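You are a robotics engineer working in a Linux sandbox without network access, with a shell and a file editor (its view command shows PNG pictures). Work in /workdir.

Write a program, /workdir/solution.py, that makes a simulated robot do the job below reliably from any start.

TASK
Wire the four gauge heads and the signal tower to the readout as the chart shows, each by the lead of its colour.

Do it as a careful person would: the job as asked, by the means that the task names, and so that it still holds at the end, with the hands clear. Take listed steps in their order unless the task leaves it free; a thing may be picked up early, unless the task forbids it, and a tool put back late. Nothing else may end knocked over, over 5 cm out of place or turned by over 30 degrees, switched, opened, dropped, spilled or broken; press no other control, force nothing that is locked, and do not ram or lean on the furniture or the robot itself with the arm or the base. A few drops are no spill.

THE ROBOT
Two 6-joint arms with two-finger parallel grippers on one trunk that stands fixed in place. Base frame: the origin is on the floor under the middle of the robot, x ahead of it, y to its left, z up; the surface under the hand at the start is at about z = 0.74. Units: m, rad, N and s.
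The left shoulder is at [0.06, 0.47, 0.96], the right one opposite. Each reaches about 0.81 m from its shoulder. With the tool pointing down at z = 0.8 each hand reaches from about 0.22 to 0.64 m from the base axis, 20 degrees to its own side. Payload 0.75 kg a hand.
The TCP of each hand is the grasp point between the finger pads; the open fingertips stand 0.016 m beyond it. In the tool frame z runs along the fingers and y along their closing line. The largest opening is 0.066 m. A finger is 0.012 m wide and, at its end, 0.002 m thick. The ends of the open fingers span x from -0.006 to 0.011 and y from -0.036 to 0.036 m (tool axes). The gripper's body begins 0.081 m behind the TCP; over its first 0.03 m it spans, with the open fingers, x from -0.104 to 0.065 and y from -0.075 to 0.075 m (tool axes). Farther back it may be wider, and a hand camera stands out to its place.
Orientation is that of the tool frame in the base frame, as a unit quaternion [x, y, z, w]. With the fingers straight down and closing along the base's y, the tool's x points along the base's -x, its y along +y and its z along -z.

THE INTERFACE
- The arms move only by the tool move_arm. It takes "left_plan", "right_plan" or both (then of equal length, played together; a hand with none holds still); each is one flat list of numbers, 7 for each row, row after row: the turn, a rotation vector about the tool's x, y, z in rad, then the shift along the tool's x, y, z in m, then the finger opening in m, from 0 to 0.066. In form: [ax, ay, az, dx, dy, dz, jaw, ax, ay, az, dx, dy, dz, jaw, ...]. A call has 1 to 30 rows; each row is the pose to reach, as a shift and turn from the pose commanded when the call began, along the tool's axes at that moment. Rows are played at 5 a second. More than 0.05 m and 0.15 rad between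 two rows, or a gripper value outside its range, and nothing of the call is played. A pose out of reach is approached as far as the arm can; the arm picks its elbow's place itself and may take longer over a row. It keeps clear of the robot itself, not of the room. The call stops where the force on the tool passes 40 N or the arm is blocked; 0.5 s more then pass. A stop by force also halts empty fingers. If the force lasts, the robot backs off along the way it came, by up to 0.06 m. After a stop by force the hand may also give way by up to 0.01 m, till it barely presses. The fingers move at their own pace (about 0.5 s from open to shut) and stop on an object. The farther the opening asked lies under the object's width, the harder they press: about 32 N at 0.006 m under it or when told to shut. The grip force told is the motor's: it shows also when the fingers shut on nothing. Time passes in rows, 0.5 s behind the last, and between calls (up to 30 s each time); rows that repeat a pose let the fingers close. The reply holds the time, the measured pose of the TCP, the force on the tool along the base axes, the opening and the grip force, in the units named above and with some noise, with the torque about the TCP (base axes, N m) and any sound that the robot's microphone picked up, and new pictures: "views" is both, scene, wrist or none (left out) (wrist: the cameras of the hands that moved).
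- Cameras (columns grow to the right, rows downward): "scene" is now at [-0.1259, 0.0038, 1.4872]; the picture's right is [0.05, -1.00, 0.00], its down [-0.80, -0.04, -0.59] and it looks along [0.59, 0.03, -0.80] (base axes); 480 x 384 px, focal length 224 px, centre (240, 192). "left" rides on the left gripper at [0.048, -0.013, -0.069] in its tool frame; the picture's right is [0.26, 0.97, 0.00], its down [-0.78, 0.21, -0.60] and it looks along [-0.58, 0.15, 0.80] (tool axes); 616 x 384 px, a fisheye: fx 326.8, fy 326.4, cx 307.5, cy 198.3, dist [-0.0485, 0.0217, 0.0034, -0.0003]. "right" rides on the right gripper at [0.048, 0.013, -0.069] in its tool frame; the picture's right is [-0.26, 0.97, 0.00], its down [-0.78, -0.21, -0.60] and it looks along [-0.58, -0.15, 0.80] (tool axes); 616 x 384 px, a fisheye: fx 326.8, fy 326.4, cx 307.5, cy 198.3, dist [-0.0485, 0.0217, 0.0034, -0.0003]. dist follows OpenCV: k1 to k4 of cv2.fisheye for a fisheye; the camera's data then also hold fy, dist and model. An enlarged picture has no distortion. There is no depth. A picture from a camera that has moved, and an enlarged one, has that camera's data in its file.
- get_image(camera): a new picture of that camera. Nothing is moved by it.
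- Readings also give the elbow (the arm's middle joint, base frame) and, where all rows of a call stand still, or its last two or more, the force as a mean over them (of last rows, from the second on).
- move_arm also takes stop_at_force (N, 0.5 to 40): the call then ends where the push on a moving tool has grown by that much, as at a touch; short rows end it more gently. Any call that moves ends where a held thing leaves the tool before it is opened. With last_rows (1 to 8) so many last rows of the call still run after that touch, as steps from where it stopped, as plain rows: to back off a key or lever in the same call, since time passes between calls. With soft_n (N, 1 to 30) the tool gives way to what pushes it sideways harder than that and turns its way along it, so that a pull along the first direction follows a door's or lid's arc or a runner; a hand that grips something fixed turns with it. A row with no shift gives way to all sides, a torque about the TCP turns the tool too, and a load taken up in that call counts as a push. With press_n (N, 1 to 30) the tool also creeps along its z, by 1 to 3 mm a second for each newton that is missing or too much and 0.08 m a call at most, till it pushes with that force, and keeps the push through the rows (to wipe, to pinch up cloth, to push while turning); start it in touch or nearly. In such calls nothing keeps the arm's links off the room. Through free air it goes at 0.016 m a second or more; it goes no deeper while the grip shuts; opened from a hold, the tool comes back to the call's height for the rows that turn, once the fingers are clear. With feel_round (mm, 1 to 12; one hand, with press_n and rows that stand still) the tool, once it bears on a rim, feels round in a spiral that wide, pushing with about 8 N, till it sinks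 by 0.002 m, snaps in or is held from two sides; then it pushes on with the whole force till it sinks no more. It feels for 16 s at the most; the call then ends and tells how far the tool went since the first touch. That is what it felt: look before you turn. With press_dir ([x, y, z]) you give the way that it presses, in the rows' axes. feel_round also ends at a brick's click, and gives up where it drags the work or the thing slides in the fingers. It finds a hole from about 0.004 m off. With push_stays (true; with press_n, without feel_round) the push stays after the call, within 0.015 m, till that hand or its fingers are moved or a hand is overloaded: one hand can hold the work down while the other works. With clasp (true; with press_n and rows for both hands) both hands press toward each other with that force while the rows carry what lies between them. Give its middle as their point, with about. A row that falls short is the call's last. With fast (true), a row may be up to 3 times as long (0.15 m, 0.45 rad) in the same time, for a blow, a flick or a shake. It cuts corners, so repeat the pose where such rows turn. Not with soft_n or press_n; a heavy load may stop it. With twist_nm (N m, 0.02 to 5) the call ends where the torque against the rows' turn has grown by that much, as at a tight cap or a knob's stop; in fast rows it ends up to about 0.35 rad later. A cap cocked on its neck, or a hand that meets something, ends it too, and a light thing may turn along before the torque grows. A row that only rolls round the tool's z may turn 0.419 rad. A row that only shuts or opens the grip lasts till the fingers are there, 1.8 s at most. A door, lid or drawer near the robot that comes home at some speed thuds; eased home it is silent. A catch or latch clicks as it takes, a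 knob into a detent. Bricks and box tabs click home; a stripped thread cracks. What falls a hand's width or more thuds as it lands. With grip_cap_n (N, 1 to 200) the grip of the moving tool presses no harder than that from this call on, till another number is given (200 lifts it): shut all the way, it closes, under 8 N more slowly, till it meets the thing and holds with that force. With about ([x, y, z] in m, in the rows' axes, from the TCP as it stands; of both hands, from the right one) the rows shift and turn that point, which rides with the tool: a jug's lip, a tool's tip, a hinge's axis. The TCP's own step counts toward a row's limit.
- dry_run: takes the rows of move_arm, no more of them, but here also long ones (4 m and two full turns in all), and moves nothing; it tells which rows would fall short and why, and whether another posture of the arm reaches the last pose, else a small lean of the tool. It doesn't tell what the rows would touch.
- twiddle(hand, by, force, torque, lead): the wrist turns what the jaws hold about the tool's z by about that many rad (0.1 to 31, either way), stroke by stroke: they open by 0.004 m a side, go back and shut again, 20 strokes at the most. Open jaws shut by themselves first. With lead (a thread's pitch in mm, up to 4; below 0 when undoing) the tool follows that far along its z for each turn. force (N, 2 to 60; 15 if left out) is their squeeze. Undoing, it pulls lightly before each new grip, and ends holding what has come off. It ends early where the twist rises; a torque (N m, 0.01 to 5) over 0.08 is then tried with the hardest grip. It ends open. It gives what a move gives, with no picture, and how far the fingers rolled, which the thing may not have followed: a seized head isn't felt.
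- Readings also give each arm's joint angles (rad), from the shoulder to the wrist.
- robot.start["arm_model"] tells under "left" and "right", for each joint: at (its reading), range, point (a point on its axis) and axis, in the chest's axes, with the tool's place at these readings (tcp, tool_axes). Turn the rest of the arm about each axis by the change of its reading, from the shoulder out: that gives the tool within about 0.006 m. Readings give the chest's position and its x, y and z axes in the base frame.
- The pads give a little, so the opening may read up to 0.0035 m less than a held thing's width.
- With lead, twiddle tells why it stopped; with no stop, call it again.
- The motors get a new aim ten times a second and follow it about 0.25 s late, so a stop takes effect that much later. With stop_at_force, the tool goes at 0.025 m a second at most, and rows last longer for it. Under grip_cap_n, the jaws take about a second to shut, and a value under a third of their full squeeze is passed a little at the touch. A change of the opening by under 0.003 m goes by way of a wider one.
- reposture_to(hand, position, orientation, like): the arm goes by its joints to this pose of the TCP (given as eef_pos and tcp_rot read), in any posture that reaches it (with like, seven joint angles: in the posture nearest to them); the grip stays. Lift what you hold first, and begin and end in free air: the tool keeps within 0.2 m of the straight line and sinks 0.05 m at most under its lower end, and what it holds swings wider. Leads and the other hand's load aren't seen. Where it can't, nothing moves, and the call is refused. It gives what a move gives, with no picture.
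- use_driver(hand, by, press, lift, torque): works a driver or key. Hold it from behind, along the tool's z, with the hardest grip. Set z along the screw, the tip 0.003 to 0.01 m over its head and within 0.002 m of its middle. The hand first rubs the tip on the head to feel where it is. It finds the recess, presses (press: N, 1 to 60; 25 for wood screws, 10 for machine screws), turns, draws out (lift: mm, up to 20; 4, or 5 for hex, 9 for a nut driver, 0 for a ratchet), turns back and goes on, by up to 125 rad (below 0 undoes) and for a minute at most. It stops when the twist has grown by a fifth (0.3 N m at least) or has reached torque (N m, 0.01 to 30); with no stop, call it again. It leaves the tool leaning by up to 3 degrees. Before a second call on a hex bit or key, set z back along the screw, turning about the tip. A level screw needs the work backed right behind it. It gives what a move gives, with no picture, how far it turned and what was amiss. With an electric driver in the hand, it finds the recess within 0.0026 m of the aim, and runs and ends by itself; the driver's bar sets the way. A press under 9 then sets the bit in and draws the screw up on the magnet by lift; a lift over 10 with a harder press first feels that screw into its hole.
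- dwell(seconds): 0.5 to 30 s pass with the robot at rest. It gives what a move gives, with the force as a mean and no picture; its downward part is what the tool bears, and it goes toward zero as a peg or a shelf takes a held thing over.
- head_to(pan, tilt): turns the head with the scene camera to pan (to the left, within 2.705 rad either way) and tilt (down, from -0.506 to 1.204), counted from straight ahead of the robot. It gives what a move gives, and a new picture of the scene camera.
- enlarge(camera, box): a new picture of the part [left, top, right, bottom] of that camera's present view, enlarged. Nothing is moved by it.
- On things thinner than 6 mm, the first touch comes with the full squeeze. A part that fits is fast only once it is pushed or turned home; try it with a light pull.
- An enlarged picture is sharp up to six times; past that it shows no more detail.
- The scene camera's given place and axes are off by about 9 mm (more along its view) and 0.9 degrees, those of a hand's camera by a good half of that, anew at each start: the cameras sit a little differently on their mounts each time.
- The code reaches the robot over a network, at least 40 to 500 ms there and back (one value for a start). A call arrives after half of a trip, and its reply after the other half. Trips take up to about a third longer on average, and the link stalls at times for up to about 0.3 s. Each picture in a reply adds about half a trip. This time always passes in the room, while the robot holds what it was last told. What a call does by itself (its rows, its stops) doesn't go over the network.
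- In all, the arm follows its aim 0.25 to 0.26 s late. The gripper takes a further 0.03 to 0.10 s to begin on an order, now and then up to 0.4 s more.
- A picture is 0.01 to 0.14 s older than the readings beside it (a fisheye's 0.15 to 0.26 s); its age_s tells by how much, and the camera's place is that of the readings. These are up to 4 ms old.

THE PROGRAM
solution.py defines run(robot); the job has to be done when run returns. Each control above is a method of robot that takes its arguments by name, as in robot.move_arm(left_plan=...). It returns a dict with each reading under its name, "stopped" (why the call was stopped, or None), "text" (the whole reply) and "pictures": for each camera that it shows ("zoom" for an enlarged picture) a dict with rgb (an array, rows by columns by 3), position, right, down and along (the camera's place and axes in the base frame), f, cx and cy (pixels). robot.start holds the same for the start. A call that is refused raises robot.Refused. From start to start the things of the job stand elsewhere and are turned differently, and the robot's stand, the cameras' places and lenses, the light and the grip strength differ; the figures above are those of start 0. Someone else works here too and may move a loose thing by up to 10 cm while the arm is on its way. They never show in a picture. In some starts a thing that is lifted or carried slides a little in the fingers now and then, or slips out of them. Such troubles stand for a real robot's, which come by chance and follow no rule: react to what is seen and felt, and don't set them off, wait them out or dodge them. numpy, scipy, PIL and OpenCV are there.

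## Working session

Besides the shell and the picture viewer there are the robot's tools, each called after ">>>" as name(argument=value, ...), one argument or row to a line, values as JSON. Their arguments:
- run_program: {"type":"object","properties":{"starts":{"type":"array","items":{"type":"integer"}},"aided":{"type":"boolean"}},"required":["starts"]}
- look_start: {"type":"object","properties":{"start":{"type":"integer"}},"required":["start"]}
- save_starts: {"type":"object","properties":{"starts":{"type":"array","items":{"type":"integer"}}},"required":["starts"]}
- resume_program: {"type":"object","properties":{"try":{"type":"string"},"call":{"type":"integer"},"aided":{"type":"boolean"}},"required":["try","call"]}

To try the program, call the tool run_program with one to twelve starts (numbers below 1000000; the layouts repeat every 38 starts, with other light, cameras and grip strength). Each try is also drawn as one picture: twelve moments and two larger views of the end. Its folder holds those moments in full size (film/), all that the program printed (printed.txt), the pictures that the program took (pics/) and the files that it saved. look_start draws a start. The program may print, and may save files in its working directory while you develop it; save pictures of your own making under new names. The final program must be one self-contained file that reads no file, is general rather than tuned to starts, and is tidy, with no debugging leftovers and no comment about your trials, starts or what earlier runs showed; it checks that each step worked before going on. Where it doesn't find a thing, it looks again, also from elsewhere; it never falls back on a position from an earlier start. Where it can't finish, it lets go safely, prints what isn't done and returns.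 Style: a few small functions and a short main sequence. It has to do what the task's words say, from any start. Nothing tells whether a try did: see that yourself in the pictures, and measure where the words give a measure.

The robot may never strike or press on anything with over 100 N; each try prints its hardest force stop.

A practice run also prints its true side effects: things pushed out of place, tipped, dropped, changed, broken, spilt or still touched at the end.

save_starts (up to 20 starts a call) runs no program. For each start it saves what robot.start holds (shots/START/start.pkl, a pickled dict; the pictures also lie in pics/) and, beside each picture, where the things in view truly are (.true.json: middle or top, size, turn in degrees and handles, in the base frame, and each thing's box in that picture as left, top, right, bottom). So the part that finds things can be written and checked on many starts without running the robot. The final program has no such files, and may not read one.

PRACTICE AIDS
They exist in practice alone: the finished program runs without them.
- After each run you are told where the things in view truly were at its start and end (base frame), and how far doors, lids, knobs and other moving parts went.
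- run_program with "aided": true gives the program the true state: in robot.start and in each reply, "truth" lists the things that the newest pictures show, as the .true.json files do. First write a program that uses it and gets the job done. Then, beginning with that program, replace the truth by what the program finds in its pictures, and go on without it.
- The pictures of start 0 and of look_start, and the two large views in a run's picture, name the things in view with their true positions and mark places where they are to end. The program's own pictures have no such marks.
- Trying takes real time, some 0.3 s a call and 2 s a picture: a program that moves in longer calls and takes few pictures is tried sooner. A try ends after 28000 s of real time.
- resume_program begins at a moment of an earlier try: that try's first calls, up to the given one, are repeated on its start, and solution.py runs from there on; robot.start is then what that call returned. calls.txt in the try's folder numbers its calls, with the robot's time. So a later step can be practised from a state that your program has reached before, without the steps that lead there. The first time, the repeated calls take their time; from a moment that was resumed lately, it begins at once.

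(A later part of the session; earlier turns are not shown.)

```bash
cd /workdir && cat src/a_geometry.py src/c_arm.py src/g_job.py
```

```text
"""Wires the gauge heads and the signal tower to the readout as the chart shows.

Poses are 4x4 matrices in the base frame. A socket's frame lies in its mouth, x pointing
inward. A plug's frame lies in its front face, x along the pin, so the two coincide once the
plug is home. A hand's frame lies between the fingertips, x away from its camera, z up the fingers.
"""
import itertools
import re
from collections.abc import Callable
from contextlib import suppress
from dataclasses import dataclass
from functools import cache

import cv2
import numpy as np
from scipy.optimize import least_squares, linear_sum_assignment
from scipy.spatial.transform import Rotation

TABLE_Z = 0.74
SOCKET_Z = TABLE_Z + 0.03
PLATFORM_EDGE, PLATFORM_Z = 0.18, 0.835
PIN, BODY, BOOT, CABLE = 0.013, 0.028, 0.010, 0.45
PLUG_RADIUS, PORT_PITCH = 0.00735, 0.046
PORT_RING = ((0.0091, -1),)                # (radius, +1 if lighter inside) on the readout
HEAD_RING = ((0.0086, 1), (0.0064, -1))    # the same on a gauge head or the tower
HUES = {"red": 0, "yellow": 48, "green": 135, "blue": 218}
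COLOURS = (*HUES, "black")

# Shapes are boxes, each (low corner, high corner) in the frame of the socket.
READOUT_SHAPE = ((0, -0.125, -0.03), (0.12, 0.125, 0.09))
PLUG_SHAPE = ((-0.05, -0.008, -0.008), (0, 0.008, 0.008))
LOW_HEAD = [((0, -0.044, -0.03), (0.089, 0.044, 0.04)), ((0.02, -0.04, 0), (0.07, 0.04, 0.064)),
            ((0.037, -0.008, 0), (0.053, 0.008, 0.085))]
TALL_HEAD = LOW_HEAD[:2] + [((0.022, -0.021, 0), (0.088, 0.021, 0.118))]
HEAD_MIDDLE = (0.045, 0, 0)
TOWER = [((0, -0.029, -0.03), (0.089, 0.029, 0.04)), ((0.027, -0.018, 0), (0.063, 0.018, 0.118))]


class Setback(Exception):
    """A step did not work; the job goes on from a fresh look."""


# ---------------------------------------------------------------- geometry

def frame(turn=(0, 0, 0), place=(0, 0, 0)):
    result = np.eye(4)
    result[:3, :3] = cv2.Rodrigues(np.asarray(turn, float))[0]
    result[:3, 3] = place
    return result


def pose(x=0.0, y=0.0, z=0.0, yaw=0.0, roll=0.0, tilt=0.0):
    """Angles in degrees; a positive tilt raises the x axis."""
    turn = Rotation.from_euler("ZXY", [yaw, roll, -tilt], degrees=True)
    return frame(turn.as_rotvec(), (x, y, z))


def turn_of(matrix):
    return Rotation.from_matrix(matrix[:3, :3]).as_rotvec()


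def yaw_of(matrix):
    return np.degrees(np.arctan2(matrix[1, 0], matrix[0, 0]))


def apply(matrix, points):
    return np.asarray(points) @ matrix[:3, :3].T + matrix[:3, 3]


def distance(a, b):
    return np.linalg.norm(a[:3, 3] - b[:3, 3])


def unit(vectors):
    return vectors / (np.linalg.norm(vectors, axis=-1, keepdims=True) + 1e-12)


def lattice(xs, ys, zs=(0.0,)):
    return np.array(list(itertools.product(xs, ys, zs)), float)


def circles(*sections):
    """Points on circles about the x axis, each given as (x, radius)."""
    angles = np.linspace(0, 2 * np.pi, 72, endpoint=False)
    return np.vstack([np.stack([np.full(72, x), r * np.cos(angles), r * np.sin(angles)], 1)
                      for x, r in sections])


def levelled(matrix):
    return pose(*matrix[:3, 3], yaw_of(matrix))


def middle_of(plug):
    return apply(plug, (-BODY / 2, 0, 0))


def between(start, end, step):
    """Evenly spaced poses after start, up to end."""
    turn, shift = turn_of(inverse(start) @ end), (inverse(start) @ end)[:3, 3]
    count = int(max(np.linalg.norm(shift) / step, np.linalg.norm(turn) / 0.14)) + 1
    return [start @ frame(turn * k / count, shift * k / count) for k in range(1, count + 1)]


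def clearance(points, boxes):
    """The least distance from points to boxes, each (pose, low corner, high corner); below 0 inside."""
    least, columns = np.inf, np.reshape(points, (-1, 3)).T.copy()
    for at, low, high in boxes:
        local = at[:3, :3].T @ (columns - at[:3, 3:])
        beyond = np.maximum(np.reshape(low, (3, 1)) - local, local - np.reshape(high, (3, 1)))
        gaps = np.linalg.norm(np.maximum(beyond, 0), axis=0) + np.minimum(beyond.max(0), 0)
        least = np.minimum(least, gaps.reshape(np.shape(points)[:-1]).min(-1))
    return least


inverse = np.linalg.inv


# ---------------------------------------------------------------- an arm

FINGERTIP = frame((0, np.pi, 0), (0.0075, 0, 0.0165))      # the hand's frame in the tool's
STICTION = np.array([3.5, 12, 7, 4, 4, 2]) * 1e-3           # rad that a joint trails its aim
STIFFNESS = np.array([66, 200, 235, 52, 110, 9])            # N m a rad
REACH = 0.6                                                 # from the shoulder to the wrist
WIDE, AJAR, SHUT = 0.066, 0.029, 0.0


@cache
def hand_points(opening):
    """Points on the fingers, the gripper's body, its cameras and the wrist."""
    parts = [lattice((-0.012, 0.025), np.linspace(-0.075, 0.075, 11), (0.09, 0.118)),
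             lattice((0.045, 0.065, 0.085, 0.105), (-0.025, 0, 0.025), (0.115, 0.155)),
             lattice((-0.058, -0.041), (-0.027, 0, 0.027), (0.08, 0.105)),
             lattice((-0.035, 0.035), (-0.035, 0.035), (0.16, 0.2, 0.25))]
    for height in (0, 0.008, 0.016, 0.025, 0.035, 0.045, 0.055, 0.065, 0.078):
        grown = min(height, 0.065)
        side = opening / 2 + 0.002 + 0.28 * grown
        parts.append(lattice(np.linspace(-0.31 * grown, 0.009 + 0.41 * grown, 4), (-side, side), (height,)))
    return np.vstack(parts)


class Arm:
    """An arm with soft joints whose readings are off by errors that calibration finds."""

    def __init__(self, robot, side):
        model, chest = robot.start["arm_model"][side], np.array(robot.start["chest position"])
        axes, points, self.rest, self.limits = (np.delete(model[key], 2, 0)
                                                for key in ("axis", "point", "at", "range"))
        self.axes, self.points = unit(axes), points + chest
        self.tool_at_rest = frame(turn_of(np.transpose(model["tool_axes"])), model["tcp"] + chest)
        self.robot, self.side, self.sign = robot, side, 1 if side == "left" else -1
        self.take(robot.start)
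        self.aim, self.aim_known, self.jaw = self.tool, True, WIDE
        self.mount = inverse(self.tool @ FINGERTIP) @ given_pose(robot.start["pictures"][side])
        self.errors = np.zeros(12)                           # joint offsets, base shift, camera turn
        self.lags = np.array([-STICTION, STICTION])          # when turning back, and forth

    def chain(self, angles):
        """The tool's pose at these angles, and its Jacobian."""
        link, axes, points = np.eye(4), [], []
        for axis, point, angle in zip(self.axes, self.points, angles - self.rest):
            axes.append(link[:3, :3] @ axis)
            points.append(apply(link, point))
            joint = frame(axis * angle)
            joint[:3, 3] = point - joint[:3, :3] @ point
            link = link @ joint
        tool = link @ self.tool_at_rest
        return tool, np.hstack([axes, np.cross(axes, tool[:3, 3] - points)]).T

    def unchain(self, goal, angles):
        for _ in range(25):
            tool, jacobian = self.chain(angles)
            miss = np.r_[turn_of(goal[:3, :3] @ tool[:3, :3].T), goal[:3, 3] - tool[:3, 3]]
            if np.abs(miss).max() < 1e-5:
                break
            step = np.linalg.solve(jacobian.T @ jacobian + 1e-5 * np.eye(6), jacobian.T @ miss)
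            angles = angles + step * min(1, 0.5 / np.abs(step).max())
        return angles

    def hand_at(self, angles):
        return frame(place=self.errors[6:9]) @ self.chain(angles + self.errors[:6])[0] @ FINGERTIP

    def camera_at(self, angles):
        return self.hand_at(angles) @ frame(self.errors[9:]) @ self.mount

    def angles_for(self, hand, near):
        tool = frame(place=-self.errors[6:9]) @ hand @ inverse(FINGERTIP)
        return self.unchain(tool, near + self.errors[:6]) - self.errors[:6]

    def strain(self, angles, push):
        """How far each joint gives when the fingertips push with that force."""
        tool, jacobian = self.chain(angles + self.errors[:6])
        return jacobian.T @ np.r_[np.cross(tool[:3, :3] @ FINGERTIP[:3, 3], push), push] / STIFFNESS

    def wrist(self, hand):
        """The way from the shoulder to the wrist."""
        return apply(hand, (0.0075, 0, 0.216)) - self.points[1]

    def posture(self, hand):
        """Joint angles well within the arm's range that put the hand there, or None."""
        wrist = self.wrist(hand)
        if not 0.12 < np.linalg.norm(wrist) < REACH + 0.01:
            return None
        heading = np.arctan2(wrist[1], wrist[0]) * self.axes[0, 2]
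        angles = np.array([heading, 0.4, 1.2, 0, 1.3, 0])
        tool, jacobian = self.chain(angles)
        angles[5] = turn_of(hand @ inverse(tool @ FINGERTIP)) @ jacobian[:3, 5]
        angles = (self.angles_for(hand, angles) + np.pi) % (2 * np.pi) - np.pi
        within = np.all((angles > self.limits[:, 0] + 0.05) & (angles < self.limits[:, 1] - 0.05))
        easy = angles[2] > 0.25 and abs(angles[3]) < 2 and angles[4] > 0.2 and abs(angles[5]) < 2.9
        return angles if within and easy and distance(self.hand_at(angles), hand) < 0.001 else None

    @property
    def hand(self):
        return self.hand_at(self.angles)

    def take(self, reply):
        self.tool = frame(Rotation.from_quat(reply[self.side + "_tcp_rot"]).as_rotvec(),
                          reply[self.side + "_eef_pos"])
        self.angles = self.unchain(self.tool, np.delete(reply[self.side + "_joint angles"], 2))
        self.opening, self.force = reply[self.side + "_opening"], np.array(reply[self.side + "_force"])
        self.clicked = bool(re.search(r"heard:.*(snap|click)", reply.get("text", "")))

    def play(self, rows):
        plan = [float(value) for row in rows for value in (*turn_of(row), *row[:3, 3], self.jaw)]
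        reply = self.robot.move_arm(**{self.side + "_plan": plan})
        self.take(reply)
        self.aim = frame(turn_of(self.aim @ rows[-1]), apply(self.aim, rows[-1][:3, 3]))
        if reply["stopped"] or re.search("commanded pose is now|out of reach", reply["text"]):
            self.aim, self.aim_known = self.tool, False
            raise Setback(f"the {self.side} arm fell short ({reply['stopped'] or 'out of reach'})")

    def renew_aim(self):
        """In free air: commands the present pose outright, since rows count from the last command."""
        self.aim, self.aim_known = self.tool, True
        self.take(self.robot.reposture_to(
            hand=self.side, position=self.aim[:3, 3].tolist(), like=np.insert(self.angles, 2, 0).tolist(),
            orientation=Rotation.from_matrix(self.aim[:3, :3]).as_quat().tolist()))

    def send(self, postures):
        """Aims the joints at each posture in turn."""
        aims = [self.aim]
        for angles in np.clip(postures, self.limits[:, 0] + 0.05, self.limits[:, 1] - 0.02):
            aims += between(aims[-1], self.chain(angles)[0], 0.048)
        aims = aims[1:] + aims[-1:]
        for first in range(0, len(aims), 30):
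            self.play(inverse(self.aim) @ aims[first:first + 30])

    def follow(self, path, learn=0.0, push=(0, 0, 0)):
        """Moves the hand along poses; each joint is led by its lag, and by what a push asks of it."""
        postures = [self.angles]
        for hand in path:
            postures.append(self.angles_for(hand, postures[-1]))
        forth = np.clip((postures[-1] - postures[-2]) / 0.003 + 0.5, 0, 1)
        lead = self.lags[0] * (1 - forth) + self.lags[1] * forth + self.strain(postures[-1], push)
        self.send(np.array(postures[1:]) + lead)
        gain = learn * np.array([0.7, 1, 0.8, 0.5, 0.5, 0.5]) * np.where([forth < 0.25, forth > 0.75], 1, 0.4)
        self.lags = np.sort(np.clip(self.lags + gain * (postures[-1] - self.angles), -0.04, 0.04), 0)

    def go(self, hand, learn=0.0):
        self.follow(between(self.hand, hand, 0.02), learn)

    def grip(self, opening):
        self.jaw = opening
        self.play([np.eye(4)] * 3)

    def look(self):
        return View(self.robot.get_image(camera=self.side)["pictures"][self.side], self.camera_at(self.angles))

    def look_at(self, point, width):
        """An enlarged picture, that many metres wide, round a point."""
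        view = View(self.robot.start["pictures"][self.side], self.camera_at(self.angles))
        half = min(view.focal[0] * width / 2 / np.linalg.norm(point - view.camera[:3, 3]), 150)
        middle = np.clip(view.project(point), half, np.array(view.rgb.shape[1::-1]) - half)
        reply = self.robot.enlarge(camera=self.side, box=np.r_[middle - half, middle + half].round().tolist())
        return View(reply["pictures"]["zoom"], view.camera)


# ---------------------------------------------------------------- handling a plug

CARRY_Z = SOCKET_Z + 0.025
# Where the pin is aimed, one after the other: toward the arm's own side, and up.
NUDGES = np.array([(0.6, 0.6), (0.6, 0.6), (2, 0.5), (0.5, 2), (0.5, -1.2), (-1.2, 0.3)]) / 1000


def see_held(arm, colour, held):
    """A close view of the held plug, and its pose in the hand."""
    if not 0.009 < arm.opening < 0.017:
        raise Setback(f"the fingers do not hold the {colour} plug")
    view = arm.look_at((arm.hand @ held)[:3, 3], 0.06)
    for doubt in (1, 2.5):
        spread = (0, 0.07 * doubt, 0.03, 0.003 * doubt, 0.001, 0.002 * doubt)
        at, found = fit_plug(view, colour, arm.hand @ held, spread)
        if found > 0.5 / doubt ** 0.4:
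            return view, inverse(arm.hand) @ at
    raise Setback(f"the {colour} plug sits badly between the fingers")


def pick_up(bench, move):
    """Takes the plug off the bench; returns its pose in the hand."""
    arm, colour, at = move.pick.arm, move.plug.colour, move.plug.at

    def above(height):
        return at @ pose(roll=move.pick.roll) @ pose(z=height) @ move.pick.grip

    arm.jaw = AJAR - 0.0002 * abs(move.pick.roll)
    bench.travel(arm, above(0.045))
    for height, doubt in ((0.03, 0.005), (0.018, 0.002)):
        arm.go(above(height), learn=0.7)
        view = arm.look_at(middle_of(at), 0.085)
        at, found = fit_plug(view, colour, at, (0, 0.03, 20 * doubt, doubt, doubt, 0.002))
        if found < 0.4:
            raise Setback(f"the {colour} plug is not where it was")
        at = levelled(at)
    arm.go(above(0.009), learn=0.5)
    arm.go(above(0))
    arm.grip(SHUT)
    arm.go(above(0.04), learn=0.7)
    return see_held(arm, colour, inverse(move.pick.grip))[1]


def lay_down(bench, hold):
    bench.travel(hold.arm, pose(z=0.002) @ hold.at @ hold.grip, CARRY_Z, apply(inverse(hold.grip), PLUG_POINTS))


def hand_before(move, held, gap, nudge=(0, 0)):
    """The hand's pose when the tip of the pin is that far in front of the socket."""
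    side, up = nudge
    return move.socket.at @ pose(-PIN - gap, side * move.place.arm.sign, up, roll=move.place.roll) @ inverse(held)


def depth_in(move, held):
    return (inverse(move.socket.at) @ move.place.arm.hand @ held)[0, 3] + PIN


def see_socket(view, socket, doubt, enough):
    at, found = fit_ring(view, socket.ring, socket.at, (0, 0, 0.05, doubt, doubt, 0.7 * doubt))
    if found > enough:
        socket.at = at
    return found > enough


def line_up(move, held, nudge):
    """Brings the pin close before the socket, by sight of both; returns the plug's pose in the hand."""
    arm, socket = move.place.arm, move.socket
    for aside in (0, 0.007, 0.014):
        if aside:
            arm.go(hand_before(move, held, STANDOFF, (-aside, 0)))
        view, held = see_held(arm, socket.colour, held)
        if see_socket(view, socket, 0.004, 0.42):
            break
    else:
        socket.lost = True
        raise Setback(f"the socket for the {socket.colour} plug is not where it was")
    if aside:
        arm.go(hand_before(move, held, STANDOFF + 0.002, nudge))
    arm.go(hand_before(move, held, 0.011, nudge), learn=0.6)
    view, held = see_held(arm, socket.colour, held)
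    see_socket(view, socket, 0.0015, 0.33)
    arm.go(hand_before(move, held, 0.007, nudge), learn=0.6)
    if distance(arm.hand, hand_before(move, held, 0.007, nudge)) > 0.007:
        raise Setback(f"something holds the {socket.colour} plug back")
    if clearance(apply(pose(roll=move.place.roll) @ inverse(held), hand_points(arm.opening)),
                 [(np.eye(4), *socket.shape[0])]) < 0:
        raise Setback(f"the {socket.colour} plug is held too near its pin")
    return held


def enter(move, held, nudge):
    """Sets the pin in the hole with little force; False if it has missed."""
    arm = move.place.arm
    arm.go(hand_before(move, held, 0.003, nudge), learn=0.4)
    arm.follow([hand_before(move, held, gap, nudge) for gap in (0.001, -0.001, -0.002, -0.003, -0.005, -0.008)])
    return depth_in(move, held) > 0.003


def push_home(move, held):
    """Pushes harder and harder till the click, bearing down a little so that the device stays."""
    arm, axis = move.place.arm, move.socket.at[:3, 0]
    path = [frame(place=(PIN - short - depth_in(move, held)) * axis) @ arm.hand for short in (0.004, 0)]
    for force in (7, 9.5, 12, 14, 16, 18, 21):
        arm.follow(path, push=force * (axis - (0, 0, 0.25)))
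        if arm.clicked:
            return
        off_line = np.linalg.norm(np.cross((arm.hand - path[-1])[:3, 3], axis))
        if off_line > 0.0035 or depth_in(move, held) > PIN + 0.006:
            break
    raise Setback(f"the {move.socket.colour} plug did not click")


def connect(bench, move):
    arm, socket, held = move.place.arm, move.socket, pick_up(bench, move)
    bench.travel(arm, hand_before(move, held, STANDOFF), CARRY_Z, apply(held, PLUG_POINTS))
    for nudge in NUDGES:
        try:
            held = line_up(move, held, nudge)
            if enter(move, held, nudge):
                push_home(move, held)
                socket.at[:2, 3], socket.done = (arm.hand @ held)[:2, 3], True
                return
        finally:
            if not socket.done:
                arm.go(hand_before(move, held, STANDOFF))
    raise Setback(f"the {socket.colour} plug did not find its socket")


def hand_over(bench, move):
    pick_up(bench, move)
    lay_down(bench, move.place)


def tug(bench, move):
    arm, hand = move.pick.arm, move.pick.at @ move.pick.grip
    arm.jaw = AJAR - 0.005
    bench.travel(arm, pose(z=0.04) @ hand)
    for height in (0.025, 0.014):
        arm.go(pose(z=height) @ hand, learn=0.7)
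    for height in np.arange(0.007, -0.004, -0.002):
        arm.follow([pose(z=height + 0.002) @ hand, pose(z=height) @ hand])
        if arm.force[2] > 5:
            break
    arm.grip(SHUT)
    arm.go(pose(z=0.012) @ hand)
    arm.go(pose(z=0.005) @ move.place.at @ move.place.grip)


def withdraw(bench, arm):
    """Eases off, lets go and takes the hand out of the way."""
    for _ in range(3):
        with suppress(Setback):
            if arm.jaw == SHUT:
                arm.go(arm.hand)
                arm.grip(min(arm.opening + 0.016, WIDE))
            arm.go(arm.hand @ pose(z=0.035))
            bench.park(arm)
            return


def carry_out(bench, move):
    arm, lags = move.pick.arm, move.pick.arm.lags
    try:
        move.action(bench, move)
    except Setback as setback:
        print(f"Looking again: {setback}.")
        arm.lags = lags
        if arm.jaw == SHUT and arm.opening > 0.005:
            with suppress(Setback):
                lay_down(bench, move.pick)
    withdraw(bench, arm)
```

```bash
cd /workdir && cat src/b_vision.py; cat t27.py
```

```text
# ---------------------------------------------------------------- pictures

def given_pose(picture):
    result = frame(place=picture["position"])
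    axes = np.array([picture["right"], picture["down"], picture["along"]]).T
    result[:3, :3] = Rotation.from_matrix(axes).as_matrix()
    return result


class View:
    """A picture with its lens and the pose of its camera."""

    def __init__(self, picture, camera):
        self.rgb = np.asarray(picture["rgb"], np.float32)
        self.camera = camera
        self.focal = np.array([picture["f"], picture.get("fy", picture["f"])])
        self.centre = np.array([picture["cx"], picture["cy"]]) - 0.5
        self.fisheye = picture["dist"] if picture.get("model") == "fisheye" else None

    def stretch(self, angle):
        return np.polyval([*self.fisheye[::-1], 1], angle ** 2)

    def project(self, points):
        local = apply(inverse(self.camera), points)
        across, depth = local[..., :2], local[..., 2:]
        if self.fisheye is None:
            return self.centre + self.focal * across / np.maximum(depth, 1e-3)
        angle = np.arctan2(np.linalg.norm(across, axis=-1, keepdims=True), depth)
        return self.centre + self.focal * unit(across) * angle * self.stretch(angle)

    def rays(self, pixels):
        """Unit directions in the camera's frame."""
        flat = (np.asarray(pixels) - self.centre) / self.focal
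        radius = np.linalg.norm(flat, axis=-1, keepdims=True)
        angle = np.arctan(radius)
        if self.fisheye is not None:
            for _ in range(8):
                angle = radius / self.stretch(angle)
        return np.concatenate([unit(flat) * np.sin(angle), np.cos(angle)], -1)

    def on_level(self, pixel, z):
        ray = self.camera[:3, :3] @ self.rays(pixel)
        return self.camera[:3, 3] + ray * (z - self.camera[2, 3]) / min(ray[2], -1e-3)

    def plane(self, corner, right, down, size):
        """The picture as it lies on a plane; right and down are the steps of one pixel."""
        columns, rows = np.meshgrid(np.arange(size[0]), np.arange(size[1]))
        points = corner + columns[..., None] * np.array(right) + rows[..., None] * np.array(down)
        return cv2.remap(self.rgb, self.project(points).astype(np.float32), None, cv2.INTER_LINEAR)


def sample(image, pixels):
    return cv2.remap(image, pixels.astype(np.float32), None, cv2.INTER_LINEAR,
                     borderMode=cv2.BORDER_REPLICATE)


def blur(image, sigma):
    return cv2.GaussianBlur(image.astype(np.float32), (0, 0), sigma)


def ramp(values, zero, one):
    return np.clip((values - zero) / (one - zero), 0, 1).astype(np.float32)


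def morph(mask, operation, size):
    kernel = cv2.getStructuringElement(cv2.MORPH_ELLIPSE, (size, size))
    return cv2.morphologyEx(mask.astype(np.uint8), operation, kernel) > 0


def blobs(mask):
    """The label image, and (label, left, top, width, height, area) of each connected part."""
    count, labels, stats, _ = cv2.connectedComponentsWithStats(mask.astype(np.uint8))
    return labels, [(k, *stats[k]) for k in range(1, count)]


def likeness(rgb, colour):
    """From 0 to 1: how much each pixel looks like a lead of that colour."""
    hue, saturation, value = cv2.split(cv2.cvtColor(rgb, cv2.COLOR_RGB2HSV))
    strength = saturation * value / (value + 6)
    if colour == "black":
        return ramp(value / (np.percentile(value[::4, ::4], 93) + 1), 0.62, 0.2) * ramp(strength, 0.5, 0.33)
    off = np.abs((hue - HUES[colour] + 180) % 360 - 180)
    floor = 0.45 if colour == "yellow" else 0.33
    return ramp(strength, floor, floor + 0.28) * ramp(off, 32, 22)


# ---------------------------------------------------------------- fitting shapes to edges

def outline(view, at, corners, count=72):
    """Points round the silhouette of a convex shape, and their outward normals in the picture."""
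    pixels = view.project(apply(at, corners))
    ring = cv2.convexHull(pixels.astype(np.float32), returnPoints=False).ravel()
    ring = np.append(ring, ring[0])
    walked = np.r_[0, np.cumsum(np.linalg.norm(np.diff(pixels[ring], axis=0), axis=1))]
    stops = np.linspace(0, walked[-1], count, endpoint=False)
    points = np.stack([np.interp(stops, walked, corners[ring, k]) for k in range(3)], 1)
    pixels = view.project(apply(at, points))
    normals = unit((np.roll(pixels, -1, 0) - np.roll(pixels, 1, 0))[:, ::-1] * (1, -1))
    return points, normals * np.sign(np.sum(normals * (pixels - pixels.mean(0))))


def search_shape(view, parts, guess, spread, scale):
    """The change of pose, in units of spread, that gives the most contrast across the outlines."""
    rng = np.random.default_rng(0)
    edges = [(*outline(view, guess, corners, 36), blur(field, max(0.6, 0.0005 * scale)))
             for corners, field in parts]
    best = np.zeros((1, 6))
    for width, count in ((1.2, 4000), (0.35, 1500), (0.12, 1000)):
        tries = best[np.arange(count) % len(best)] + rng.normal(0, width, (count, 6))
        tries[:len(best)] = best
        tries *= spread > 0
        turns = Rotation.from_rotvec(tries[:, :3] * spread[:3]).as_matrix()
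        score = -0.003 * np.sum(tries ** 2, 1)
        for points, normals, field in edges:
            moved = points @ turns.transpose(0, 2, 1) + (tries[:, 3:] * spread[3:])[:, None]
            pixels, step = view.project(apply(guess, moved)), normals * max(1.2, 0.001 * scale)
            contrast = sample(field, pixels - step) - sample(field, pixels + step)
            score += np.clip(contrast, -0.1, 0.6).mean(1) / len(edges)
        best = tries[np.argsort(-score)[:20]]
    return best[0]


def nearest_edges(field, pixels, normals, reach):
    """How far along each normal the field falls most steeply, and by how much it falls there."""
    steps = np.linspace(-reach, reach, 41)
    line = pixels[:, None] + normals[:, None] * steps[:, None]
    fall = sample(field, line - normals[:, None]) - sample(field, line + normals[:, None])
    peak = np.argmax(np.sqrt(np.maximum(fall, 0)) * (1 - 0.3 * (steps / reach) ** 2), 1)
    for _ in range(4):
        near = np.clip(peak[:, None] + (-1, 0, 1), 0, 40)
        peak = np.clip(peak + np.argmax(np.take_along_axis(fall, near, 1), 1) - 1, 0, 40)
    return steps[peak], fall[np.arange(len(peak)), peak] * (peak % 40 > 0)


def fit_shape(view, parts, guess, spread):
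    """Fits convex parts, each (corners, field that is high inside it), near a guessed pose.

    spread holds the doubt about the guess: three turns and three shifts in its own axes.
    Returns the pose and the share of the outline that lies on an edge.
    """
    spread = np.array(spread, float)
    scale = view.focal[0] / distance(view.camera, guess)
    tolerance = max(0.5, 0.00022 * scale)

    def placed(change):
        return guess @ frame(*np.split(change * spread, 2))

    change = search_shape(view, parts, guess, spread, scale)
    fields = [blur(field, max(0.5, 0.00008 * scale)) for _, field in parts]
    for reach in (0.0014, 0.001, 0.001, 0.0007, 0.0007, 0.0006, 0.0006):
        normal, pull, found = np.eye(6), -change, []
        for (corners, _), field in zip(parts, fields):
            points, normals = outline(view, placed(change), corners)
            pixels = view.project(apply(placed(change), points))
            miss, fall = nearest_edges(field, pixels, normals, max(2.0, reach * scale))
            nudged = [view.project(apply(placed(change + d), points)) for d in np.eye(6) * 1e-3]
            slopes = np.sum((np.array(nudged) - pixels) * normals, 2) * 1e3
            weight = np.clip(fall / 0.08 - 0.4, 0, 1) / (1 + (miss / tolerance) ** 2)
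            weighted = slopes * weight / tolerance ** 2
            normal, pull = normal + weighted @ slopes.T, pull + weighted @ miss
            found.append((fall > 0.05) & (np.abs(miss) < 1.6 * tolerance))
        change = change + np.linalg.solve(normal, pull)
    return placed(change), np.mean(found)


def fit_ring(view, ring, guess, spread):
    grey = view.rgb.mean(2)
    around = sample(grey, view.project(apply(guess, circles((0, 0.004), (0, 0.008), (0, 0.012))))[None])
    grey = grey / (np.percentile(around, 95) + 5)
    return fit_shape(view, [(circles((0, r)), sign * grey) for r, sign in ring], guess, spread)


def fit_plug(view, colour, guess, spread):
    bevel = 0.0007
    body = circles((0, PLUG_RADIUS - bevel), (-bevel, PLUG_RADIUS),
                   (bevel - BODY, PLUG_RADIUS), (-BODY, PLUG_RADIUS - bevel))
    boot = circles((-BODY, 0.0051), (-BODY - BOOT, 0.0032))
    dark = -0.6 * np.log(view.rgb.max(2) + 12)
    field = dark if colour == "black" else likeness(view.rgb, colour)
    return fit_shape(view, [(body, field), (boot, dark)], guess, spread)


# ---------------------------------------------------------------- sockets, labels and the chart

@dataclass(eq=False)
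class Socket:
    at: np.ndarray
    ring: tuple
    word: np.ndarray
    shape: list
    colour: str = ""
    done: bool = False
    lost: bool = False             # it may have moved since it was last seen
    origin: np.ndarray = None      # where it stood at first
    patience: int = 6              # how many more times it may be moved
    bearable: float = 3.5          # how much trouble is put up with before that is tried


def ring_marks(view):
    """(kind of ring, middle pixel, long diameter) of all that is shaped like a socket's ring."""
    grey = blur(view.rgb.mean(2), 0.5)
    ground = cv2.medianBlur(np.clip(grey, 0, 255).astype(np.uint8), 61) + 2.0
    ratio = cv2.resize(grey / ground, None, fx=2, fy=2, interpolation=cv2.INTER_CUBIC)
    masks = [(HEAD_RING, ratio > level) for level in (1.5, 1.25, 1.8, 1.05, 0.85)]
    masks += [(PORT_RING, ratio < level) for level in (0.7, 0.55, 0.85)]
    marks = []
    for ring, mask in masks:
        contours, links = cv2.findContours(mask.astype(np.uint8), cv2.RETR_CCOMP, cv2.CHAIN_APPROX_NONE)
        for k, contour in enumerate(contours):
            if links[0, k, 3] >= 0 or not 45 < len(contour) < 400:
                continue
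            middle, (short, long), angle = cv2.fitEllipse(contour)
            local = (contour[:, 0] - middle) @ frame((0, 0, np.radians(angle)))[:2, :2]
            if not short > 0.3 * long or np.std(np.linalg.norm(2 * local / (short, long), axis=1)) > 0.05:
                continue
            pixel = np.array(middle) / 2 - 0.25
            if all(np.linalg.norm(pixel - other) > 5 or long / 2 > 1.2 * size for _, other, size in marks):
                marks.append((ring, pixel, long / 2))
    return marks


def word_image(ink, shortest):
    """The letters in a patch of ink, levelled and scaled to one size; None if there are none."""
    ink = np.clip(ink / (np.percentile(ink, 99) + 1e-6), 0, 1).astype(np.float32)
    labels, parts = blobs(ink > 0.5)
    letters = np.isin(labels, [k for k, x, y, w, h, area in parts
                               if h >= shortest and area > 0.2 * w * h and min(x, y) > 0
                               and x + w < ink.shape[1] and y + h < ink.shape[0]])
    rows, columns = np.nonzero(letters)
    if len(rows) < 3 * shortest ** 2:
        return None
    slope = min(np.linspace(-0.3, 0.3, 61),
                key=lambda s: np.ptp(np.percentile(rows - s * columns, (3, 97))))
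    top, bottom = np.percentile(rows - slope * columns, (2, 98))
    left, right = np.percentile(columns, (0.3, 99.7))
    x, y = np.meshgrid(left + (right - left) * np.linspace(-0.03, 1.03, 120),
                       top + (bottom - top) * np.linspace(-0.1, 1.1, 24))
    return blur(sample(ink, np.dstack([x, y + slope * x])), 1.0)


def word_match(a, b):
    scores = []
    for slant in np.linspace(-0.4, 0.4, 9):
        shear = np.array([[1, slant, 3 - 12 * slant], [0, 1, 1]])
        scores.append(cv2.matchTemplate(cv2.warpAffine(a, shear, (126, 26)), b, cv2.TM_CCOEFF_NORMED).max())
    return max(scores)


def read_label(view, at, ring):
    half, step = (0.025 if ring is PORT_RING else 0.05), 0.0004
    grey = view.plane(apply(at, (0, half, 0.036)), -step * at[:3, 1], (0, 0, -step),
                      (int(2 * half / step), 72)).mean(2)
    operation = cv2.MORPH_BLACKHAT if ring is PORT_RING else cv2.MORPH_TOPHAT
    return word_image(cv2.morphologyEx(grey, operation, np.ones((17, 17), np.uint8)), 10)


def shape_behind(view, at):
    """The shape of a socket's device, by what stands on its housing."""
    lamp, arm, housing = (sample(view.rgb, view.project(apply(at, points))[None]) + 1 for points in (
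        lattice((0.045,), (-0.008, 0, 0.008), np.linspace(0.06, 0.11, 8)),
        lattice((0.065, 0.07, 0.075, 0.08), np.linspace(-0.012, 0.012, 21), (0.084,)),
        lattice((0.005, 0.01), (-0.025, -0.02, 0.02, 0.025), (0.04,))))
    if sum(likeness(lamp, colour).mean() for colour in ("red", "green")) > 0.5:
        return TOWER
    warmth = [np.percentile(rgb[..., 0] / rgb[..., 2], 35) for rgb in (arm, housing)]
    return LOW_HEAD if warmth[0] > 1.2 * warmth[1] else TALL_HEAD


def find_sockets(view):
    """The empty sockets that show clearly, from left to right."""
    fits, sockets = [], []
    for ring, pixel, diameter in ring_marks(view):
        place = view.on_level(pixel, SOCKET_Z)
        size = diameter / view.focal[0] * np.linalg.norm(place - view.camera[:3, 3])
        if 0.014 < size < 0.025 and 0.3 < place[0] < 0.8 and abs(place[1]) < 0.7:
            fits += [(*fit_ring(view, ring, pose(*place, yaw), (0, 0, 0.25, 0.001, 0.001, 0)), ring)
                     for yaw in (-20, 20)]
    for at, found, ring in sorted(fits, key=lambda fit: -fit[1]):
        hole = sample(view.rgb, view.project(apply(at, circles((0, 0.003))))[None])
        if (found > 0.72 and abs(yaw_of(at)) < 65 and all(distance(at, other.at) > 0.02 for other in sockets)
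                and (hole.mean() < 60 or all(likeness(hole, colour).mean() < 0.5 for colour in HUES))):
            sockets.append(Socket(at, ring, read_label(view, at, ring), shape_behind(view, at)))
    return sorted((socket for socket in sockets if socket.word is not None), key=lambda socket: -socket.at[1, 3])


def facing(left, right):
    """The pose midway between two sockets of one face."""
    (x, y, _), middle = (left.at - right.at)[:3, 3], (left.at + right.at)[:3, 3] / 2
    return left.at if left is right else pose(*middle, np.degrees(np.arctan2(-x, y)))


def find_ports(view, sockets):
    """The readout's row of sockets, filled in where a lead covers a part of a ring."""
    rings = [socket for socket in sockets if socket.ring is PORT_RING]
    pairs = [(a, b) for a, b in zip(rings, rings[1:]) if abs(distance(a.at, b.at) - PORT_PITCH) < 0.006]
    if not pairs:
        return []
    left, right = pairs[len(pairs) // 2]
    fits = [fit_ring(view, PORT_RING, facing(left, right) @ pose(y=-k * distance(left.at, right.at)),
                     (0, 0, 0.02, 0.002, 0.002, 0)) for k in np.arange(-3.5, 4)]
    row = max((fits[k:k + len(COLOURS)] for k in range(4)), key=lambda row: sum(found for _, found in row))
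    ports = [Socket(at, PORT_RING, read_label(view, at, PORT_RING), [READOUT_SHAPE])
             for at, found in row if found > 0.5]
    return [port for port in ports if port.word is not None]


def chart_word(grey, end, length, span):
    """The word beside one end of a drawn lead; span is how far it may reach, in lead lengths."""
    x, y = np.meshgrid(np.arange(*sorted((0, span)), 0.004), np.arange(-0.16, 0.12, 0.004))
    patch = blur(sample(grey, end + x[..., None] * length + y[..., None] * (0, length[0])), 1.2)
    ink = cv2.morphologyEx(patch, cv2.MORPH_BLACKHAT, np.ones((21, 21), np.uint8))
    for line in ((1, 41), (41, 1)):
        ink -= cv2.morphologyEx(ink, cv2.MORPH_OPEN, np.ones(line, np.uint8))
    return word_image(cv2.morphologyEx(ink, cv2.MORPH_OPEN, np.ones((3, 3), np.uint8)), 12)


def read_chart(view, readout):
    """For each colour whose row shows: the words at the two ends of its drawn lead."""
    step = 0.0008
    rgb = view.plane(apply(readout, (0.2, 0.4, 0.36)), -step * readout[:3, 1], (0, 0, -step), (1000, 500))
    grey, rows = rgb.mean(2), {}
    for colour in COLOURS:
        mask = morph(likeness(rgb, colour) > 0.5, cv2.MORPH_OPEN, 3)
        labels, parts = blobs(mask)
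        for k, _, _, width, height, area in parts:
            if not (100 < width < 280 and height < 0.45 * width and area < 0.08 * width ** 2):
                continue
            knobs, ends = blobs(morph(labels == k, cv2.MORPH_OPEN, 11))
            ends = sorted(tuple(np.argwhere(knobs == end[0]).mean(0)[::-1]) for end in ends)
            if len(ends) != 2 or ends[1][0] - ends[0][0] < 0.7 * width:
                continue
            middle, length = np.mean(ends, 0), 1.15 * np.subtract(ends[1], ends[0])
            words = (chart_word(grey, middle - length / 2, length, -0.85),
                     chart_word(grey, middle + length / 2, length, 0.47))
            if all(word is not None for word in words):
                rows[colour] = words
    return rows


# ---------------------------------------------------------------- leads on the bench

class TopView:
    """Where each colour of lead shows on the bench, from above, at a pixel a millimetre."""

    CORNER = np.array([0.1, -0.7, TABLE_Z + PLUG_RADIUS])

    def __init__(self, view, boxes):
        rgb = view.plane(self.CORNER, (0.001, 0, 0), (0, 0.001, 0), (700, 1400))
        hidden = np.zeros(rgb.shape[:2], np.uint8)
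        eye = view.camera[:3, 3]
        for at, low, high in boxes:
            rays = apply(at, lattice(*zip(low, high))) - eye
            shadow = eye + rays * (self.CORNER[2] - eye[2]) / np.minimum(rays[:, 2:], -0.01)
            cv2.fillConvexPoly(hidden, cv2.convexHull(self.pixels(shadow).astype(np.int32)), 1)
        middle = rgb[350:1050:4, 120:380:4].reshape(-1, 3)
        wood = np.median(middle[middle[:, 0] >= 0.6 * np.percentile(middle[:, 0], 97)], 0) + 1
        red, green, blue = cv2.split((blur(rgb, 0.8) + 2) / wood)
        self.bare = ramp(np.abs(np.log(blue / red)), 0.2, 0.1) * ramp(green, 0.2, 0.3)
        labels, parts = blobs(morph(morph(self.bare > 0.5, cv2.MORPH_OPEN, 5), cv2.MORPH_CLOSE, 9))
        self.inland = morph(np.isin(labels, [part[0] for part in parts if part[5] > 9000]), cv2.MORPH_CLOSE, 31)
        self.maps = {colour: likeness(rgb, colour) for colour in HUES}
        plain, light = (1 - np.max(list(self.maps.values()), 0)) * (hidden == 0), np.max([red, green, blue], 0)
        thin = light / cv2.morphologyEx(np.minimum(light, 1.1), cv2.MORPH_CLOSE, np.ones((9, 9)))
        grey, lines = (1 - self.bare) * plain, ramp(thin, 0.7, 0.5) * cv2.erode(plain, np.ones((7, 7)))
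        self.maps["black"] = np.maximum(grey * ramp(green, 0.65, 0.5), lines)
        self.metal = grey * ramp(green, 0.45, 0.6)
        self.clutter = np.max(list(self.maps.values()), 0)

    def pixels(self, points):
        return (points[..., :2] - self.CORNER[:2]) * 1000

    def mean(self, image, at, points):
        return float(sample(image, self.pixels(apply(at, points))[None]).mean())

    def plug_scores(self, colour, middles, yaw):
        own, turn = self.maps[colour], pose(yaw=yaw)[:2, :2]
        pattern = ((own, 1.0, range(-12, 13, 4), (-6, -3, 3, 6)),
                   (own, -0.5, range(-12, 13, 6), (-11, 11)),
                   (own, -0.3, (-21, -18, 18, 21), (-8, 8)),
                   (own, -0.4, (19, 22, 25), (-1, 1)),
                   (self.bare, 0.5, range(-24, 25, 12), (-13, 13)),
                   (self.metal, 0.3, (17, 20, 23), (-1, 1)),
                   (self.maps["black"], 0.3, (-22, -20, -18), (-2, 0, 2)),
                   (own, 0.2, (-34, -31, -28), (0,)))
        return sum(weight * sample(image, middles[:, None] + lattice(xs, ys)[:, :2] @ turn.T).mean(1)
                   for image, weight, xs, ys in pattern)

    def plugs(self, colour):
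        """Poses of the plugs of one colour, the clearest first."""
        thick = morph(morph(self.maps[colour] > 0.4, cv2.MORPH_CLOSE, 7), cv2.MORPH_OPEN, 7)
        middles = np.argwhere(thick & (self.inland | (colour != "black")))[:30000, ::-1]
        if not len(middles):
            return []
        yaws = np.arange(-180, 180, 5)
        scores = np.array([self.plug_scores(colour, middles, yaw) for yaw in yaws])
        found = []
        while scores.max() > 1.6:
            turn, k = np.unravel_index(scores.argmax(), scores.shape)
            found.append(pose(*(self.CORNER + (*middles[k] / 1000, 0)), yaws[turn]) @ pose(BODY / 2))
            scores[:, np.linalg.norm(middles - middles[k], axis=1) < 14] = 0
        return found


@dataclass(eq=False)
class Plug:
    at: np.ndarray
    colour: str
    top: TopView
from dev import *
import collections
R=collections.defaultdict(list)
for f in sorted(glob.glob('runs/0[12]*/v*_station.pkl')):
    if f[5:8]<'018': continue
    try: b,v=bench_at(f)
    except Exception: continue
    for h in b.heads:
        if h.colour=='black': continue
        at=h.at
        def S(p): return sample(v.rgb,v.project(apply(at,p))[None])[0]+1
        hs=S(lattice((0.005, 0.01), (-0.025, -0.02, 0.02, 0.025), (0.04,))); w0=np.median(hs[:,0]/hs[:,2])
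        old=S(lattice((0.07, 0.075, 0.08), (-0.01, -0.008, 0.008, 0.01), (0.075, 0.08)))
        a=S(lattice((0.065,0.07,0.075,0.08),np.linspace(-.012,.012,21),(0.084,))).reshape(4,21,3)
        w=(a[...,0]/a[...,2]/w0)
        R[h.colour].append((f[5:-17].replace('_start','_'),SH(h),np.median(old[:,0]/old[:,2])/w0,np.percentile(w,35)))
for c in R:
    print(c,[(r[0],r[1]) for r in R[c] if (r[1]=='low')!=(c in('yellow','green'))])
    for k in (2,3): 
        s=sorted(R[c],key=lambda r:r[k]); print('   ',[(r[0],round(float(r[k]),2)) for r in s[:3]+s[-3:]])
```

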